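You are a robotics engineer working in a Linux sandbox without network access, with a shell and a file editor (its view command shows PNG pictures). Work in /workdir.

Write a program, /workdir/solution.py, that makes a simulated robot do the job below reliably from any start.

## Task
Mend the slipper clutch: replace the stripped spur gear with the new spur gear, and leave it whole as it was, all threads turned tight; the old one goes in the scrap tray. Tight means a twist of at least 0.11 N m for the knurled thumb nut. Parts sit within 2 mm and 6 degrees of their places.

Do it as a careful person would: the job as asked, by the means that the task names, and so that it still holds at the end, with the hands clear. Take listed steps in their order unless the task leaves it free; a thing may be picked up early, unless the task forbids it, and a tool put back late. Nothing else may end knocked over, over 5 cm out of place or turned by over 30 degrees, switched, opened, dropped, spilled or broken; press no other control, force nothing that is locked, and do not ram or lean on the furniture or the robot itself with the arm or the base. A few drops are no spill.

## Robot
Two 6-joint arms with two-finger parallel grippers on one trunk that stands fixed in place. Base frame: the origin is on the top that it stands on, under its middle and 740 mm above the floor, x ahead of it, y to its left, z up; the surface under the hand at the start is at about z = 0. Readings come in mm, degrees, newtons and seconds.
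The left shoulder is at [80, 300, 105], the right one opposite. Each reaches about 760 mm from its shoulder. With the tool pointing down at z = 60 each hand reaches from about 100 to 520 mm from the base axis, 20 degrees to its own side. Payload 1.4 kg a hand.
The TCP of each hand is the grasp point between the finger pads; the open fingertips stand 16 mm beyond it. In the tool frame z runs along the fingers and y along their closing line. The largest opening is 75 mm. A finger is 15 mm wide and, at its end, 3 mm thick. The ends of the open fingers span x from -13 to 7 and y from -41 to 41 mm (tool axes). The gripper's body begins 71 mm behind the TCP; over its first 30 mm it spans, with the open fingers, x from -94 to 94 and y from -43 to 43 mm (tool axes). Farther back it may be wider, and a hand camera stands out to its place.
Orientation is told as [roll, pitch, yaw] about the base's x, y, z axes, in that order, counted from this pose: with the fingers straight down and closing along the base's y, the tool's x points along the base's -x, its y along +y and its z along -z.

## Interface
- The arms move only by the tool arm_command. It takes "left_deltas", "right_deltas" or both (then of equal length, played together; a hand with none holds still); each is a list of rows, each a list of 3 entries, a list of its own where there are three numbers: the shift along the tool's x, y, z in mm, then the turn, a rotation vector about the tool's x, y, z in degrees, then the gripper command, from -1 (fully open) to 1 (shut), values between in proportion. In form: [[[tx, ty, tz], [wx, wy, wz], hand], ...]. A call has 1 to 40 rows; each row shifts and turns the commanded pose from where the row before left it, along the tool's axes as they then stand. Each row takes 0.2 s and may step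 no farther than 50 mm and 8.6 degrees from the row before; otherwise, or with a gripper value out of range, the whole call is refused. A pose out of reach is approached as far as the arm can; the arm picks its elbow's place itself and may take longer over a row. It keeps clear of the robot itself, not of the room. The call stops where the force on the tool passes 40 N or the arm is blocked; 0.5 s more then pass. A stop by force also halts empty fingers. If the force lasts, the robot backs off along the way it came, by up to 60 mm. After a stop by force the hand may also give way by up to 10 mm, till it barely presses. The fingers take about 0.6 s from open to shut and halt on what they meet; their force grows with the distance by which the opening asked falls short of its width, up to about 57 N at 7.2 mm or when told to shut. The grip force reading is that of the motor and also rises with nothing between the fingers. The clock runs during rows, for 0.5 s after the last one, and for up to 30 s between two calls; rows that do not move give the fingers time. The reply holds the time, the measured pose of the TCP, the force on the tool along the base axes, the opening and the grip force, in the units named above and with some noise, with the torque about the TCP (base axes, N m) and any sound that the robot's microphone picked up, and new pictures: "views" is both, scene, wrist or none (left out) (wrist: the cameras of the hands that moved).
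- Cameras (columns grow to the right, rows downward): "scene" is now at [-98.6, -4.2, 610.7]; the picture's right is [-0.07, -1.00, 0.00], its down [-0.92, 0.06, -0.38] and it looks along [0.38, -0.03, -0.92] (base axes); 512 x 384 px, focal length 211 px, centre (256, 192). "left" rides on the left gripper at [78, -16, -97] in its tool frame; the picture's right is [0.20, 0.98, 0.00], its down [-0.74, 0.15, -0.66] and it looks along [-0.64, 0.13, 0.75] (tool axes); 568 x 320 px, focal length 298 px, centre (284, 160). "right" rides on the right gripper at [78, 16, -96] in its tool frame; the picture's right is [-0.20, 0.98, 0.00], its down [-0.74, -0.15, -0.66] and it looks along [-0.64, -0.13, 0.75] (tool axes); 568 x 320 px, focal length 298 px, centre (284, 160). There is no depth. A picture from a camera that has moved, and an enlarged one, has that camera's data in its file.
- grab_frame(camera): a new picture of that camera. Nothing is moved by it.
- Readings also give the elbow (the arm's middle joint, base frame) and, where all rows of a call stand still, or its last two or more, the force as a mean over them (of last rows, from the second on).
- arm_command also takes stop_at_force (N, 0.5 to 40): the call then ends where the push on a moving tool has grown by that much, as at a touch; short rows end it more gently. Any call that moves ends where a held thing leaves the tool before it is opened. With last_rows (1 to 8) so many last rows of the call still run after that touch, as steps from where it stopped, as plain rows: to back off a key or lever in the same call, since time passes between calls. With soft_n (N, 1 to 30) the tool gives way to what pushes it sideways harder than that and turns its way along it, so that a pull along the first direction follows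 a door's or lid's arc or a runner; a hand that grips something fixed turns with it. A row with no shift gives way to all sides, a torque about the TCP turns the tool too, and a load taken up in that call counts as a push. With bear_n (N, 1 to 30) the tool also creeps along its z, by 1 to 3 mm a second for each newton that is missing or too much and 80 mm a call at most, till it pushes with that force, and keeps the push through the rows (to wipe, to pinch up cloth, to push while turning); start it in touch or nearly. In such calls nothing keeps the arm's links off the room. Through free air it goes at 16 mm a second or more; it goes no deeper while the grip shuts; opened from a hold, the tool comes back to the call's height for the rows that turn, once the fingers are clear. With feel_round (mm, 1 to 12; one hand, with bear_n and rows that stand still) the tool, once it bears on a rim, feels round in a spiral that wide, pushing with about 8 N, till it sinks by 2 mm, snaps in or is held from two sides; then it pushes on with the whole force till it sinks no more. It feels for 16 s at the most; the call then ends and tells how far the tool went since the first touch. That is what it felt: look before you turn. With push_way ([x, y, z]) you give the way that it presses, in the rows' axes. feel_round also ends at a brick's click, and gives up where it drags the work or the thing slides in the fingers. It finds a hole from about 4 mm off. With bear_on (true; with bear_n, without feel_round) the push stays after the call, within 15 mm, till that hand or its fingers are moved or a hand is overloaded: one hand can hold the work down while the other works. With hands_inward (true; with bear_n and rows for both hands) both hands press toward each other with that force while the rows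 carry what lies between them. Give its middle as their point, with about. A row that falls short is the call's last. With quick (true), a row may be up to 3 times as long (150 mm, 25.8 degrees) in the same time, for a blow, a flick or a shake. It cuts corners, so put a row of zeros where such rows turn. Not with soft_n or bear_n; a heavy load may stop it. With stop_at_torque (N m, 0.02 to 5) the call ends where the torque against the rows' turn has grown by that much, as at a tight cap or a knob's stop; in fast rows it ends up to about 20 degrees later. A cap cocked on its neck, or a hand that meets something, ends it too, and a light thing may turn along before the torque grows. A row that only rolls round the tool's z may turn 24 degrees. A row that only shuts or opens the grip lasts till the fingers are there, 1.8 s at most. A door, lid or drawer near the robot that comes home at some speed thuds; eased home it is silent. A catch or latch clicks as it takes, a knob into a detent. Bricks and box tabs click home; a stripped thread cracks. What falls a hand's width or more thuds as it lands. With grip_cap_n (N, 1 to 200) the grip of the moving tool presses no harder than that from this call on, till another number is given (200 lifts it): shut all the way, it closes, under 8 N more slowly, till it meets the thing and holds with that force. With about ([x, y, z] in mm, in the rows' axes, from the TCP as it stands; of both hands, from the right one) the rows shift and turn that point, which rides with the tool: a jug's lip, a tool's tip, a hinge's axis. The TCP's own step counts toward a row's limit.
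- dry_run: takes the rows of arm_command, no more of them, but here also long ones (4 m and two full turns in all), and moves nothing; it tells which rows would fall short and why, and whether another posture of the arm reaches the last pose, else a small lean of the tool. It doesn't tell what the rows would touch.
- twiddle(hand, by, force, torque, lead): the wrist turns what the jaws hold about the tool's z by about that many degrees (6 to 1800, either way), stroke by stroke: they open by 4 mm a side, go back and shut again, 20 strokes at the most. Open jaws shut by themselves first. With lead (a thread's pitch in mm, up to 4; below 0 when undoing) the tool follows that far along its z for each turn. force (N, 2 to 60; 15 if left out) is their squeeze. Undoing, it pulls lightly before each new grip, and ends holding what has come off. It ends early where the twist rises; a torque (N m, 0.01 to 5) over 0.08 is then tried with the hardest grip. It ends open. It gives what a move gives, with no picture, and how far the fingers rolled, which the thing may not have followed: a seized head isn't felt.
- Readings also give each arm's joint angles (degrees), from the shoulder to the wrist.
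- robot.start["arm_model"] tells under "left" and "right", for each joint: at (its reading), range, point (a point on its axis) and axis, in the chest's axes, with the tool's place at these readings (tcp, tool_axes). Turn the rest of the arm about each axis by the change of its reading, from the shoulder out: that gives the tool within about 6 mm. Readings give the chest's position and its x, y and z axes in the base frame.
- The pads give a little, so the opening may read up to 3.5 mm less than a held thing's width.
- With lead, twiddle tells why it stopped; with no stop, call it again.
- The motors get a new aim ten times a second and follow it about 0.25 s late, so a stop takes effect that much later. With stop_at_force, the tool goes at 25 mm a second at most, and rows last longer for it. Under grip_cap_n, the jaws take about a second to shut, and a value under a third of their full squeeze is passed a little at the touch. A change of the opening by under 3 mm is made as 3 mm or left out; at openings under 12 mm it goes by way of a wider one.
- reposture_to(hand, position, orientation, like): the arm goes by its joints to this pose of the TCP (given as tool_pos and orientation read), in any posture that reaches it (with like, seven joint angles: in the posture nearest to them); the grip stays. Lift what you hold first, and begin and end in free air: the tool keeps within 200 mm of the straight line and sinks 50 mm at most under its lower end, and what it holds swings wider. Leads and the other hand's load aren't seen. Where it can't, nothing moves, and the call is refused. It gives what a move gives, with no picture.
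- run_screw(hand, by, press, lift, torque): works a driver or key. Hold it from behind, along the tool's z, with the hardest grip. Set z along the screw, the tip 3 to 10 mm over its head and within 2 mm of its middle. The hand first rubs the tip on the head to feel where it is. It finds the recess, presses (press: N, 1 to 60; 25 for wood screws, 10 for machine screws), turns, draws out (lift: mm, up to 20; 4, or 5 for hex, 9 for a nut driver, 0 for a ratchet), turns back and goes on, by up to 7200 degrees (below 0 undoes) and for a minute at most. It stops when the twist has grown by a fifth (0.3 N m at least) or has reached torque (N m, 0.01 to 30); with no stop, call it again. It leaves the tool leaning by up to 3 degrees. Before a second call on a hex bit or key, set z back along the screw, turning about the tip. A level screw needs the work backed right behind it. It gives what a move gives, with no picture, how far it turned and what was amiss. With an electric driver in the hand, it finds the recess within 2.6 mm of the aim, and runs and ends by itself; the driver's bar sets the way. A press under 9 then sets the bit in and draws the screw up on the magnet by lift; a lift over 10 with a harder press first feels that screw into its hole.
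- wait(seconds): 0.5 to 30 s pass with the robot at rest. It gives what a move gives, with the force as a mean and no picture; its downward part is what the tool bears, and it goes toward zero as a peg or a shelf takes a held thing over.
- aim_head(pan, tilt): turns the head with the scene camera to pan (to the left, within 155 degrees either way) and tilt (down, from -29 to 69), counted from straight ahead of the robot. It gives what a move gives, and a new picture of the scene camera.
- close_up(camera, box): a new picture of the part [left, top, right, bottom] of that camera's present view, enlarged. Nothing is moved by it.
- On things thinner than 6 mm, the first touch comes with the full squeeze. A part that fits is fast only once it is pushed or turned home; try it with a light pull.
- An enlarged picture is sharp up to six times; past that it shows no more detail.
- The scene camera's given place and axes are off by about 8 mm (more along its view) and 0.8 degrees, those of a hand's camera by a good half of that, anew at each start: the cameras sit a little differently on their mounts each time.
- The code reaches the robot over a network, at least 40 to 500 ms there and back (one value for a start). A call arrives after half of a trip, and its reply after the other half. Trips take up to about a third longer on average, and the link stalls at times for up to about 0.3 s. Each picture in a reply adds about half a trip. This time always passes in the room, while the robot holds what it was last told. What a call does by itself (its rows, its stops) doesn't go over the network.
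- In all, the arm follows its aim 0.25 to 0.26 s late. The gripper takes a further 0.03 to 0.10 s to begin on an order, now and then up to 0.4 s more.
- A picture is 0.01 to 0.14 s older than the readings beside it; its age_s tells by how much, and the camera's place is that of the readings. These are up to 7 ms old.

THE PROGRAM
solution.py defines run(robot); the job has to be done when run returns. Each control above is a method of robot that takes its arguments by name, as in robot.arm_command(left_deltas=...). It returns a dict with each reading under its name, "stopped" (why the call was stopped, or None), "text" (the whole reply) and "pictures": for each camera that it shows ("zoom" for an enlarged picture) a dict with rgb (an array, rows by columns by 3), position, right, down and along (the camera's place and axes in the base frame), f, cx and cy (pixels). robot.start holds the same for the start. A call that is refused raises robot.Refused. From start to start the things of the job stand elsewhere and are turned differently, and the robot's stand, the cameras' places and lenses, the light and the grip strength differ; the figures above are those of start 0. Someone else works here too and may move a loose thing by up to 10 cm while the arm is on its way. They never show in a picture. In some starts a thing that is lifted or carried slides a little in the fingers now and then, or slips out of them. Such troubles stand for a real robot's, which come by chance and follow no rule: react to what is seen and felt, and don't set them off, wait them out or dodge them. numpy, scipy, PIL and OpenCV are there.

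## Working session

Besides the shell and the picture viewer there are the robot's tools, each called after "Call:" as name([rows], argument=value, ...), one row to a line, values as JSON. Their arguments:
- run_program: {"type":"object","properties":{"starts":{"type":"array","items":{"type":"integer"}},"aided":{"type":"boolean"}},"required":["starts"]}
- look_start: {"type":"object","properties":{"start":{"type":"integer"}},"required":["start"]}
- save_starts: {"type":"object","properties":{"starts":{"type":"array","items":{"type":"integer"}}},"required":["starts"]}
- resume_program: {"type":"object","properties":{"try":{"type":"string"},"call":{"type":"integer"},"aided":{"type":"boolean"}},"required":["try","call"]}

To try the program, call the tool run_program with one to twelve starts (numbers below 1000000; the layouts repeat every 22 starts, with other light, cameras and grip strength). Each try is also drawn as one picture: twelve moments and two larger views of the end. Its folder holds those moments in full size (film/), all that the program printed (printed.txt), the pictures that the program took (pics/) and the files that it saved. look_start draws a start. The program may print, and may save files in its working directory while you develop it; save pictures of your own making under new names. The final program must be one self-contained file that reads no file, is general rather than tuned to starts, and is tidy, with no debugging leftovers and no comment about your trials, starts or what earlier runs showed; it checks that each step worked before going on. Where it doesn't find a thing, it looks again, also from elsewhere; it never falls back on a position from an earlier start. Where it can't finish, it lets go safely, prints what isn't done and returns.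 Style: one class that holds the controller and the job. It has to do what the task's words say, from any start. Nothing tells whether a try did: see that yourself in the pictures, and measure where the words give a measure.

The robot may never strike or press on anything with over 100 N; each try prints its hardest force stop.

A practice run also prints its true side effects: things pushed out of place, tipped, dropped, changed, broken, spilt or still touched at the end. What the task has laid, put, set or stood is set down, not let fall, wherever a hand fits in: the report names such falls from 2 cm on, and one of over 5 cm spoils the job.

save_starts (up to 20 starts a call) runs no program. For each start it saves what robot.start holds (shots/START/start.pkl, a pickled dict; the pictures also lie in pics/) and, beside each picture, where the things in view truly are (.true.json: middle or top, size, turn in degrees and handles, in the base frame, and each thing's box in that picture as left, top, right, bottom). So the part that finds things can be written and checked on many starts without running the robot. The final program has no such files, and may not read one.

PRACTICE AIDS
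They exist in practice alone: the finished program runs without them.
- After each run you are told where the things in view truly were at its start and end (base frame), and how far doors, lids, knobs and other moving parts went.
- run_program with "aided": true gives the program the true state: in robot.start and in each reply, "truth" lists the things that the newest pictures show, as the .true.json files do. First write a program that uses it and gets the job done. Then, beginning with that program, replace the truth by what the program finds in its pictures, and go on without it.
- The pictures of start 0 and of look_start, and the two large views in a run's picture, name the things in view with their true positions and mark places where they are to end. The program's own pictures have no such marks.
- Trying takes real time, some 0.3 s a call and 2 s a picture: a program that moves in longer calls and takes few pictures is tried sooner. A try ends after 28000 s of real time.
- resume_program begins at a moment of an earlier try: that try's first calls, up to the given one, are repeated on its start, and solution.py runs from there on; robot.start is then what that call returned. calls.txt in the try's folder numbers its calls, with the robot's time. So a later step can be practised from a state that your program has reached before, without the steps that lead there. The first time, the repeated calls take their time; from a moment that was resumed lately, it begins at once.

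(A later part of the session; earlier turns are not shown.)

```bash
cd /workdir && wc -l src/*.py && cat src/e_ctl.py
```

```text
  137 src/a_geo.py
   45 src/b_arm.py
  209 src/c_vis.py
  105 src/d_shapes.py
 1034 src/e_ctl.py
 1530 total


# ---------------------------------------------------------------------------------------------
# The controller and the job
# ---------------------------------------------------------------------------------------------

TIP_AHEAD = 15.7        # of the TCP
FULL_OPENING = 75.0
GRIP_FORCE = 40
HARDEST_GRIP = 200
TRAVEL_HEIGHT = 134.0   # of the lowest point of the hand and its load
STROKE = 200            # of the wrist on the nut
TIGHT_TWIST = 0.22      # N m: twice what is asked, and less than the fingers can give
HEAD_POSES = [(0, 62), (-30, 55), (30, 55)]
SIDES = [0, -25, 25, -50, 50, -75, 75, -95, 95]     # yaws of the hand, from the arm's own plane
LEANS = [0, 8, 16, 24, 32]
RETRIES = 16            # in the whole job
EASY_REACH = 400
MAST_ROOM = 60          # between the gripper's body and the axis of the head's mast

# An arm's errors: joint offsets, joint slack, camera mount, and two landmarks' poses.
OFFSETS, SLACK, MOUNT = slice(0, 6), slice(6, 12), slice(12, 18)
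LANDMARKS = {"clutch": slice(18, 24), "thing": slice(24, 30)}
SLACK_SPREAD = np.array([0.15, 0.08, 0.08, 0.25, 0.15, 0.15])
FIT_FLOOR = variances(0.08, 0.08, 0.15, 0.05, 0.05, 0.05)

CELL = 5.0
TABLE = np.stack(np.meshgrid(np.arange(-200, 700, CELL), np.arange(-700, 700, CELL), 0, indexing="ij"), -1)[:, :, 0]


class ClutchMender:
    """A step that fails raises RuntimeError; it is then tried again from what is seen."""

    def __init__(self, robot):
        self.robot = robot
        self.arms = [self.make_arm(name) for name in ("left", "right")]
        self.arm = self.fitter = self.arms[0]
        self.reply = robot.start
        self.scene = make_view(robot.start["pictures"]["scene"])
        self.bare = np.zeros(TABLE.shape[:2], bool)
        self.clutch_in_scene = None
        self.places = {}        # of the loose things, in the clutch's frame
        self.stack = [OLD_GEAR, PLATE, SPRING, NUT, COVER]
        self.proud = 0.0        # how far the stack's top part stands above its seat
        self.retries = RETRIES

    # ----- Arms and their readings -----

    def make_arm(self, name):
        start = self.robot.start
        chest = pose(start["chest position"])
        chest[:3, :3] = np.array(start["chest axes"]).T
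        chain = read_chain(start["arm_model"][name], chest)
        arm = SimpleNamespace(name=name, chain=chain, base=chain["points"][0][:2], grip=-1.0,
                              errors=np.zeros(12), landmarks={}, held=None, in_hand=None, held_width=0.0,
                              spread=np.zeros((30, 30)), last_look=chain["at"],
                              blocked=[], at_start=True, at_work=False, knows_mount=False, knows_clutch=False)
        self.note_readings(arm, start)
        arm.aim = arm.read
        arm.lens = make_view(start["pictures"][name])
        arm.given_mount = inverse(arm.read) @ arm.lens["camera"]
        arm.mount = arm.given_mount
        arm.spread[:18, :18] = variances(*[2.0] * 6, *SLACK_SPREAD, 5, 5, 5, 0.4, 0.4, 0.4)
        return arm

    @staticmethod
    def note_readings(arm, reply):
        arm.read = pose(reply[arm.name + "_tool_pos"])
        arm.read[:3, :3] = Rotation.from_euler("xyz", reply[arm.name + "_orientation"], degrees=True).as_matrix()
        arm.read = arm.read @ POINTING_DOWN
        arm.joints = np.array(reply[arm.name + "_joint angles"])[MOVING_JOINTS]
        ClutchMender.refine_joints(arm)
        arm.width = reply[arm.name + "_gripper_width"]
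        arm.push, arm.twist = reply[arm.name + "_ft_force"][2], reply[arm.name + "_ft_torque"][2]

    @staticmethod
    def refine_joints(arm):
        """The tool's pose is read more finely than the joints are."""
        joints = backward(arm.chain, arm.read, arm.joints)
        if joints is not None:
            arm.joints = joints

    def joint_errors(self):
        return self.arm.errors[OFFSETS] + self.arm.errors[SLACK]

    def tool(self):
        """Where the tool truly is."""
        return forward(self.arm.chain, self.arm.joints + self.joint_errors())[0]

    def outward(self, place):
        return bearing(place[:2, 3] - self.arm.base)

    def distance(self, place, arm=None):
        return norm(place[:2, 3] - (arm or self.arm).base)

    def joints_for(self, tool):
        """The joint readings that put the tool truly there, whether in their range or not."""
        out, sense = self.outward(tool), np.sign(self.arm.chain["axes"][0, 2])
        usual = np.array([sense * out, 10, 100, 60, 90, sense * wrap(out - yaw_of(tool))])
        joints = backward(self.arm.chain, tool, usual)
        return None if joints is None else joints - self.joint_errors()

    def reaches(self, tool):
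        joints, (low, high) = self.joints_for(tool), self.arm.chain["range"].T
        return joints is not None and (joints > low + 1.5).all() and (joints < high - 1.5).all()

    def leant_to_reach(self, tool):
        """The same pose, with the fingers leant outward as far as the wrist's range demands."""
        axis = np.r_[heading(self.outward(tool) - 90), 0]
        for lean in range(0, 62, 2):
            leant = pose(turn=lean * axis) @ tool
            leant[:3, 3] = tool[:3, 3]
            if self.reaches(leant):
                return leant
        return tool

    # ----- Moving -----

    def reading_for(self, tool):
        joints = self.joints_for(tool)
        if joints is None:
            raise RuntimeError("a place is out of reach")
        return forward(self.arm.chain, joints)[0]

    def rows_through(self, aims):
        steps = zip([self.arm.aim, *aims], aims)
        return [[*offset_of(start, end).reshape(2, 3).tolist(), self.arm.grip] for start, end in steps]

    def command(self, aims, pace=30.0, rest=0, **options):
        """Lead the commanded pose through these poses. Tells whether the call was stopped."""
        arm, steps = self.arm, []
        for start, end in zip([arm.aim, *aims], aims):
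            offset = offset_of(start, end)
            count = int(max(norm(offset[:3]) / pace, norm(offset[3:]) / 8.4)) + 1
            steps += [between(start, end, (step + 1) / count) for step in range(count)]
        steps += [[arm.aim, *steps][-1]] * rest
        for first in range(0, len(steps), 40):
            line = steps[first:first + 40]
            self.reply = self.robot.arm_command(**{arm.name + "_deltas": self.rows_through(line)}, **options)
            self.note_readings(arm, self.reply)
            stopped = bool(self.reply["stopped"]) or "out of reach" in self.reply["text"]
            if "on the row's line" in self.reply["text"]:
                arm.aim = nearest_on([arm.aim, *line], arm.read)
            else:
                arm.aim = arm.read if stopped else line[-1]
            self.check_grip()
            if stopped:
                return True
        return False

    def move(self, *tools, **options):
        """Move the tool truly through these poses. Tells whether it was stopped."""
        return self.command([self.reading_for(tool) for tool in tools], **options)

    def go(self, *tools, **options):
        """Move along a way that ought to be free."""
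        if self.move(*tools, **options):
            raise RuntimeError("the arm was stopped on its way")

    def allow_for_lag(self):
        """The soft joints rest a little off their aim; count further moves more from where they are."""
        self.arm.aim = between(self.arm.aim, self.arm.read, 0.6)

    def settle(self, tool):
        """Bring the free tool just to this pose."""
        for _ in range(3):
            miss = offset_of(self.tool(), tool)
            if norm(miss[:3] * (1, 1, 0.7)) < 0.6 and norm(miss[3:5]) < 0.8:
                return
            self.allow_for_lag()
            self.move(tool)

    def lower(self, tool, past=0.0, within=2.5, pace=3):
        """Feel the way down to this pose, or a little past it. Tells whether it came within so much.

        The joints' friction can feel like a touch, so an early touch is tried with more force.
        """
        for force, allowed in ((5, 1.5), (9, within), (14, within), (14, within)):
            touched = self.move(raised(tool, -past), pace=pace, stop_at_force=force)
            if self.tool()[2, 3] < tool[2, 3] + allowed:
                return True
            if not touched:
                self.allow_for_lag()
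        return False

    def descend(self, tool, within=2.5):
        """Come down along a way that ought to be free, but may not be."""
        if not self.lower(tool, within=within, pace=5):
            self.arm.blocked.append(tool)
            raise RuntimeError("the hand met something on its way down")

    def hanging(self, tool):
        """How far the fingertips or the held part hang below the TCP."""
        points = [(0, 0, TIP_AHEAD)]
        if self.arm.held:
            points += list(carry(self.arm.in_hand, points_of(self.arm.held.shape)))
        return tool[2, 3] - carry(tool, points)[:, 2].min()

    def route(self, target, radius):
        """Go up, draw in to this radius, swing round the base, reach out and come down."""
        start = self.tool()
        height = TRAVEL_HEIGHT + max(self.hanging(start), self.hanging(target))
        ends = [(self.outward(tool), wrap(yaw_of(tool) - self.outward(tool))) for tool in (start, target)]
        swing = [tool_pose((*(self.arm.base + radius * heading(out)), height), out + side)
                 for out, side in np.linspace(*ends, int(np.ptp(ends, axis=0).max() / 15) + 2)]
        above = [raised(tool, max(0.0, height - tool[2, 3])) for tool in (start, target)]
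        path = [start, above[0], *swing, above[1], target]
        return [self.leant_to_reach(between(a, b, share)) for a, b in zip(path, path[1:])
                for share in np.linspace(0, 1, int(norm(offset_of(a, b) * (1, 1, 1, 2, 2, 2)) / 28) + 2)[1:]
                if norm(offset_of(a, b)) > 1]

    @staticmethod
    def mast_room(tool):
        return min(MAST_ROOM + 15, outside_by(hull_of(carry(tool, GRIPPER_BODY)[:, :2]), np.zeros(2)))

    def hand_room(self, tool, part):
        """How far the hand stays from the clutch, and from the cover unless that is the part in hand."""
        bodies = moved(self.assembly().shape[1:] + [solid(disc(3, 0, SHAFT_TOP))], self.origin())
        if part is not COVER and COVER.name in self.places:
            bodies += moved(COVER.shape, self.place_of(COVER))
        hand = carry(tool, hand_points(self.arm.width))
        return min(np.maximum(outside_by(hull_of(body["points"][:, :2]), hand[:, :2]),
                              hand[:, 2] - body["points"][:, 2].max()).min() for body in bodies)

    def plan(self, target, further=()):
        """A way to this pose that is clear of the robot itself, as are the further poses; or None."""
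        nearer = min(self.distance(self.tool()), self.distance(target))
        room = min(MAST_ROOM, self.mast_room(self.tool()), self.mast_room(target)) - 8
        for radius in (nearer if apart(self.tool(), target) < 80 else np.clip(nearer, 150, 230), 150, 120):
            try:
                path = self.route(target, radius)
                aims = [self.reading_for(step) for step in path[::-(len(path) // 30 + 1)][::-1] + [target, *further]]
            except RuntimeError:
                continue
            if radius == 120 or all(self.mast_room(step) > room for step in path):
                trial = self.robot.dry_run(**{self.arm.name + "_deltas": self.rows_through(aims)})
                if "every row is in reach" in trial["text"]:
                    return path
        return None

    def travel(self, target):
        path = self.plan(target)
        if path is None:
            raise RuntimeError("there is no clear way for the arm")
        self.go(*path)

    def hover_over(self, tools, hover):
        """Go to so far above the first of these poses that the hand can come down to, if possible
        with room to spare. Gives the pose's index, or None."""
        for spare, room in ((18, MAST_ROOM + 10), (18, MAST_ROOM), (0, MAST_ROOM), (0, MAST_ROOM / 2)):
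            for index, tool in enumerate(tools):
                if self.mast_room(tool) > room and self.reaches(tool):
                    further = [raised(tool, up) @ pose((out, 0, 0)) for up in (hover, 0) for out in (-spare, spare)]
                    path = self.plan(raised(tool, hover), further)
                    if path is not None:
                        self.go(*path)
                        return index
        return None

    def rise(self):
        """Go straight up to the height for travelling."""
        tool = self.tool()
        missing = TRAVEL_HEIGHT + self.hanging(tool) - tool[2, 3]
        if missing > 2:
            self.go(*[self.leant_to_reach(raised(tool, up)) for up in np.linspace(0, missing, int(missing / 20) + 2)[1:]])

    def swing_to(self, out):
        """Draw the hand in, high and close to the arm's base, and swing it round to this bearing."""
        if self.arm.at_start:
            self.leave_start()
        now = self.outward(self.tool())
        tucked = [tool_pose((*(self.arm.base + 150 * heading(angle)), 220), angle, 28)
                  for angle in np.linspace(now, out, int(abs(out - now) / 8) + 2)]
        if self.arm.at_work:
            self.travel(tucked[0])
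        self.go(*tucked)

    def leave_start(self):
        """Make the hand slim and back it out sideways, as it may begin behind something."""
        self.arm.at_start = False
        self.open_to(15)
        self.go(pose((-60, 50 * np.sign(self.arm.base[1]), 0)) @ self.tool())

    def stow(self):
        self.swing_to(0)
        self.arm.at_work = False

    # ----- Gripping -----

    def open_to(self, width):
        self.arm.held = None
        self.arm.grip = float(np.clip(1 - 2 * width / FULL_OPENING, -1, 1))
        self.command([], rest=4)

    def open_for(self, width):
        """Set the opening where the fingers are clear of everything."""
        self.rise()
        self.open_to(width)

    def close_on(self, part, place, force=GRIP_FORCE):
        arm = self.arm
        arm.grip = 1.0
        self.command([], rest=6, grip_cap_n=force)
        if not min(part.width, part.length) - 4 < arm.width < part.width + 2.5:
            raise RuntimeError("the fingers missed the " + part.name)
        arm.held, arm.in_hand, arm.held_width = part, inverse(self.tool()) @ place, arm.width

    def check_grip(self):
        part = self.arm.held
        if part and self.arm.width < self.arm.held_width - 4:
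            self.note_place(part, upright((*self.held_place()[:2, 3], 0)))
            self.arm.held = None
            raise RuntimeError("the %s slipped out of the fingers" % part.name)

    def held_place(self):
        return self.tool() @ self.arm.in_hand

    def holding_at(self, position, yaw):
        """The pose, with this yaw, in which the tool holds its part upright at this position."""
< truncated lines 327-705 >
...    turn = wrap(self.outward(self.on_shaft(0)) - yaw_of(self.on_shaft(0)))
        flip = 180 * round(turn / 180)
        return flip + np.clip(turn - flip, -part.leeway, part.leeway)

    def set_down(self, tool):
        """Lower the held part till it stands, at about this pose of the tool, and let go."""
        part = self.arm.held
        self.go(self.leant_to_reach(raised(tool, 12)))
        if not self.lower(tool, past=6, within=7):
            self.arm.blocked.append(tool)
            self.rise()
            raise RuntimeError("the %s found no footing" % part.name)
        place = self.held_place()
        self.note_place(part, upright(place[:3, 3], yaw_of(place)))
        self.move(raised(self.tool(), 1))
        self.open_to(self.arm.width + 15)
        self.move(self.leant_to_reach(raised(self.tool(), part.height + 15)), pace=12)

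    def lay_aside(self, part):
        spots = [(spot, bearing(spot[:2] - self.arm.base)) for spot in self.free_spots(part)]
        choice = self.hover_over([self.holding_at(*spot) for spot in spots], 25)
        if choice is None:
            raise RuntimeError("there is no room for the " + part.name)
        self.sight_held()
        self.set_down(self.holding_at(*spots[choice]))

    def stand_up(self, toppled):
        """Take a toppled part with the hand leant one way, and set it down with it leant the other way.

        Where the hand cannot lean, this only brings the part to a better place for the next try.
        """
        def grip(place, turn, lean):
            return self.grip_on(toppled, place, yaw_of(place) + turn, lean)

        spots = [upright(spot, bearing(spot[:2] - self.arm.base)) for spot in self.free_spots(toppled)]
        ways = [(turn, lean) for lean in (-LEANS[-1], LEANS[-1]) for turn in (0, 180)
                if self.room_to_lean(grip(self.place_of(toppled), turn, lean))]
        ways += [(turn, 0) for turn in (0, 180, 90, 270)]
        self.grasp(toppled, lambda place: [grip(place, *way) for way in ways])
        lean = -LEANS[-1] if self.tool()[2, 0] < -0.2 else LEANS[-1]
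        tools = [grip(spot, side, lean) for spot in spots for side in SIDES]
        tools = [raised(tool, self.hanging(tool) - tool[2, 3]) for tool in tools if self.room_to_lean(tool)]
        choice = self.hover_over(tools, 25)
        if choice is None:
            raise RuntimeError("there is no room to stand the %s up" % toppled.name)
        self.set_down(tools[choice])

    def scrap(self, part):
        def poses(tray):
            yaws = self.outward(tray) + np.array(SIDES)
            floors = [carry(tray, (0, 0, TRAY_FLOOR)) + (*(-7 * heading(yaw)), 0) for yaw in yaws]
            return [self.leant_to_reach(self.holding_at(floor, yaw)) for floor, yaw in zip(floors, yaws)]

        tool = self.home_in(TRAY, poses, 70)
        self.go(self.leant_to_reach(raised(tool(), 35)))
        self.sight_held()
        if not self.sight_landmark("thing", TRAY, 6):
            raise RuntimeError("the scrap tray is not under the hand")
        self.set_down(tool())
        self.go(self.leant_to_reach(raised(self.tool(), 45)))
        self.sight_landmark("thing", TRAY, 15)
        place = self.seek(part, "hand", self.place_of(part)[:3, 3], 0)
        if place is None or apart(place, self.arm.landmarks["thing"]) > 40:
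            raise RuntimeError("the %s is not seen in the tray" % part.name)

    # ----- Work on the shaft -----

    def on_shaft(self, height):
        return raised(self.origin(), height)

    def shaft_yaw(self, part):
        return yaw_of(self.on_shaft(0)) + self.grip_turn(part)

    def held_on_shaft(self, height, turn=0):
        """The tool's pose for holding its part on the shaft's axis at this height."""
        part = self.arm.held
        if part.period:
            return self.on_shaft(height) @ inverse(self.arm.in_hand)
        return self.holding_at(self.on_shaft(height)[:3, 3], self.shaft_yaw(part) + turn)

    def held_height(self):
        return self.held_place()[2, 3]

    def travel_over_shaft(self, tool):
        self.travel(tool)
        if not (self.sight_clutch() or self.sight_clutch(20)):
            self.arm.knows_clutch = False
            raise RuntimeError("the clutch is not where it was")

    def hover_over_stack(self, part):
        self.open_for(part.width + 14)
        self.travel_over_shaft(self.grip_on(part, self.on_shaft(TRAVEL_HEIGHT - part.tips), self.shaft_yaw(part)))

    def take_off(self, part):
        def grip():
            return self.grip_on(part, self.on_shaft(height), self.shaft_yaw(part))

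        height = part.seat + self.proud
        self.hover_over_stack(part)
        self.descend(raised(grip(), 4))
        self.sight_clutch()
        self.lower(grip())
        self.settle(grip())
        if part is NUT:
            self.unscrew(height)
        else:
            self.close_on(part, self.on_shaft(height))
        self.stack.pop()
        self.proud = 0.0
        self.go(self.held_on_shaft(SHAFT_TOP + 5, wrap(yaw_of(self.tool()) - self.shaft_yaw(part))), pace=4)
        self.sight_held()

    def bring_over_shaft(self, turn=0):
        self.travel_over_shaft(self.held_on_shaft(SHAFT_TOP + 8, turn))
        self.sight_held()
        self.go(self.held_on_shaft(SHAFT_TOP + 3, turn))
        self.settle(self.held_on_shaft(SHAFT_TOP + 3, turn))

    def lower_onto_shaft(self, seat, turn=0):
        """Lower the held part till it rests at about this height, feeling round any step."""
        shifts = [np.zeros(2), *ring(0.9, count=4), *ring(1.8, count=6), *ring(2.8, count=6)]
        for shift in shifts:
            aside = pose((*shift, 0))
            if shift.any():
                height = self.held_height()
                self.move(aside @ self.held_on_shaft(height + 1.5, turn))
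            if self.lower(aside @ self.held_on_shaft(seat, turn), past=4, within=3):
                return
        raise RuntimeError("the %s would not go on the shaft" % self.arm.held.name)

    def let_go_on_shaft(self, part):
        """Let go, draw back and see that the part is on its seat."""
        self.open_to(part.width + 16)
        if part not in self.stack:
            self.stack.append(part)
        self.places.pop(part.name, None)
        self.rise()
        self.sight_clutch()
        seen = self.sight_on_shaft(part, part.seat)
        if seen is None or abs(seen[2, 3] - part.seat) > 0.3 + part.rough:
            raise RuntimeError("the %s does not sit right" % part.name)

    def slide_on(self, part):
        self.bring_over_shaft()
        self.lower_onto_shaft(part.seat)
        self.let_go_on_shaft(part)

    def snap_on(self, part):
        self.bring_over_shaft()
        for height in (88, 71):
            self.descend(self.held_on_shaft(height))
            self.sight_clutch()
            self.sight_held()
        self.go(self.held_on_shaft(69))
        self.settle(self.held_on_shaft(69))
        self.lower_onto_shaft(part.seat)
        self.command([], rest=2, grip_cap_n=HARDEST_GRIP)
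        for depth in range(2, 18, 2):
            self.move(self.held_on_shaft(part.seat - depth), rest=3)
            if "snap" in self.reply["text"] or self.arm.push > 30:
                break
        self.move(self.held_on_shaft(part.seat - 1))
        self.let_go_on_shaft(part)

    # ----- The nut -----

    def nut_grip(self, height, turn):
        return self.grip_on(NUT, self.on_shaft(height), self.shaft_yaw(NUT) + turn)

    def wrist_turn(self):
        return wrap(yaw_of(self.tool()) - self.shaft_yaw(NUT))

    def grip_nut_anew(self, height, turn, force=GRIP_FORCE):
        self.open_to(NUT.width + 10)
        self.go(*[self.nut_grip(height, angle) for angle in np.linspace(self.wrist_turn(), turn, 26)[1:]])
        self.settle(self.nut_grip(height, turn))
        self.close_on(NUT, self.on_shaft(height), force)

    def turn_nut(self, height, to, **options):
        """Turn the gripped nut along its thread. Gives its new height and whether it stopped."""
        start = self.wrist_turn()
        angles = np.linspace(start, to, int(abs(to - start) / 8) + 2)[1:]
        stopped = self.move(*[self.nut_grip(height + PITCH * (angle - start) / 360, angle) for angle in angles],
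                            rest=4, **options)
        return height + PITCH * (self.wrist_turn() - start) / 360, stopped

    def nut_is_loose(self):
        """Try the gripped nut with a light pull; it is left lifted only if it came along."""
        before, aim = self.tool()[2, 3], self.arm.aim
        self.command([raised(aim, 4.5)])
        if self.tool()[2, 3] - before > 2.8:
            return True
        self.command([aim])
        return False

    def unscrew(self, height):
        for stroke in range(22):
            self.grip_nut_anew(height, -STROKE / 2, GRIP_FORCE if stroke else HARDEST_GRIP)
            height = min(self.turn_nut(height, STROKE / 2)[0], THREAD_START)
            if self.nut_is_loose():
                return
        raise RuntimeError("the nut does not come off")

    def screw_on(self, part):
        self.bring_over_shaft(STROKE / 2)
        self.lower_onto_shaft(THREAD_START - 1.8, STROKE / 2)
        height, caught, drags = THREAD_START, False, [0.0]
        for _ in range(24):
            bias = 0 if caught else 1.0
            height, stopped = self.turn_nut(height - bias, -STROKE / 2, stop_at_torque=0.12)
            height = max(height + bias, NUT.seat)
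            if not caught:
                caught = not self.nut_is_loose()
                if caught:
                    self.stack.append(NUT)
                else:
                    height = THREAD_START
                    self.lower_onto_shaft(THREAD_START - 1.8, self.wrist_turn())
            if not stopped:
                drags.append(self.arm.twist)
            elif caught and self.tighten(height, np.median(drags)):
                break
            self.grip_nut_anew(height, STROKE / 2)
        else:
            raise RuntimeError("the nut does not come tight")
        self.let_go_on_shaft(NUT)

    def tighten(self, height, drag):
        """Turn on in small steps till the twist, less the wrist's drag, is twice read as tight."""
        self.grip_nut_anew(height, 40, HARDEST_GRIP)
        tight = 0
        for turn in range(35, -45, -5):
            self.move(self.nut_grip(height, turn), rest=5)
            tight = tight + 1 if self.arm.twist - drag > TIGHT_TWIST else 0
            if tight == 2:
                return True
        return False

    # ----- The job -----

    def survey(self):
        """Find the things. Gives the arm for the work and the one for the stripped gear."""
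        self.find_clutch()
        for thing, height in ((TRAY, 0), (NEW_GEAR, 20)):
            self.note_place(thing, self.seek_in_scene(thing, (*self.clutch_in_scene[:2, 3], height)), "scene")
        nearest = min(self.distance(self.clutch_in_scene, arm) for arm in self.arms)
        able = [arm for arm in self.arms if self.distance(self.clutch_in_scene, arm) <= max(nearest, 355)]
        return [min(able, key=lambda arm: self.distance(self.place_of(thing, "scene"), arm)) for thing in (NEW_GEAR, TRAY)]

    def handle(self, arm, part, deliver):
        """Take a part from wherever it is, and deliver it."""
        astray = False
        while True:
            try:
                self.work_with(arm)
                if arm.held and arm.held is not part:
                    self.lay_aside(arm.held)
                if not arm.held:
                    if astray:
                        self.recover(part)
                    if part in self.stack:
                        self.take_off(part)
                    else:
                        self.bring_near(arm, part)
                        self.work_with(arm)
                        self.pick_up(part)
                return deliver(part)
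            except (RuntimeError, self.robot.Refused) as trouble:
                if self.arm.held in self.stack or not self.arm.held and self.arm.grip == 1:
                    self.open_to(self.arm.width + 14)
                if not self.retries:
                    raise
                print("Trying again:", trouble)
                self.retries, astray = self.retries - 1, True

    def bring_near(self, arm, part):
        """If a part lies too far off for this arm, the other one lays it nearer."""
        place = self.place_of(part, "scene")
        nearer = min(self.arms, key=lambda other: self.distance(place, other))
        if nearer is not arm and self.distance(place, arm) > EASY_REACH:
            self.handle(nearer, part, self.lay_aside)

    def recover(self, part):
        """Find out where a part has got to: on the shaft, or elsewhere."""
        if part in self.stack:
            self.stack.pop()
            self.note_place(part, self.on_shaft(0))
        self.proud = 0.0
        if apart(self.place_of(part), self.on_shaft(0)) < 50:
            self.hover_over_stack(part)
            for height in np.arange(part.seat, SHAFT_TOP + 2, 5):
                seen = self.sight_on_shaft(part, height)
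                if seen is not None and seen[2, 3] > part.seat - 1.7:
                    self.stack.append(part)
                    self.proud = max(0.0, seen[2, 3] - part.seat)
                    return
        self.open_for(FULL_OPENING)
        self.seek_again(part)
        for _ in range(4):
            if not (part.toppled and self.lies_toppled(part)):
                return
            self.stand_up(part.toppled)
        raise RuntimeError("the %s will not stand up" % part.name)

    def withdraw(self):
        """Leave the hands empty and clear."""
        try:
            if self.arm.held:
                self.lay_aside(self.arm.held)
            if self.arm.at_work:
                self.stow()
        except (RuntimeError, self.robot.Refused) as trouble:
            print("The hand is not clear:", trouble)

    def mend(self):
        steps = [(part, self.lay_aside, "taken off") for part in (COVER, NUT, SPRING, PLATE)]
        steps += [(OLD_GEAR, self.scrap, "put in the scrap tray")]
        steps += [(part, self.slide_on, "put on") for part in (NEW_GEAR, PLATE, SPRING)]
        steps += [(NUT, self.screw_on, "screwed on tight"), (COVER, self.snap_on, "snapped on")]
        try:
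            self.fitter, scrapper = self.survey()
            self.bring_near(self.fitter, NEW_GEAR)
            while steps:
                part, deliver, _ = steps[0]
                self.handle(scrapper if part is OLD_GEAR else self.fitter, part, deliver)
                steps.pop(0)
        except (RuntimeError, self.robot.Refused) as trouble:
            print("Giving up:", trouble)
        self.withdraw()
        for part, _, state in steps:
            print("Not done: the %s is not %s." % (part.name, state))
        if not steps:
            print("The clutch is mended.")


def run(robot):
    ClutchMender(robot).mend()
```

```bash
cd /workdir; ls; ls runs | tail -30
```

```text
__pycache__
ba.py
devwrap.py
drop.py
dv.py
fits.py
full.py
hist.py
kin.py
lay.py
lg.sh
lib0.py
mk.sh
old
pics
probe1.py
runs
shots
show.py
solution.py
src
start0
t1.py
t10.py
t11.py
t12.py
t13.py
t14.py
t15.py
t16.py
t17.py
t18.py
t19.py
t2.py
t20.py
t21.py
t22.py
t23.py
t24.py
t25.py
t26.py
t27.py
t28.py
t29.py
t3.py
t4.py
t5.py
t6.py
t7.py
t8.py
t9.py
tmp
027_start26
027_start35
027_start5
027_start8
028_start40
028_start43
028_start44
028_start45
028_start46
028_start47
028_start50
028_start51
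028_start53
028_start54
028_start58
028_start59
029_start45
030_start45
031_start45
032_start45
033_start45
034_start45
035_start45
036_start62
036_start66
036_start67
036_start70
036_start73
036_start77
037_start70
```

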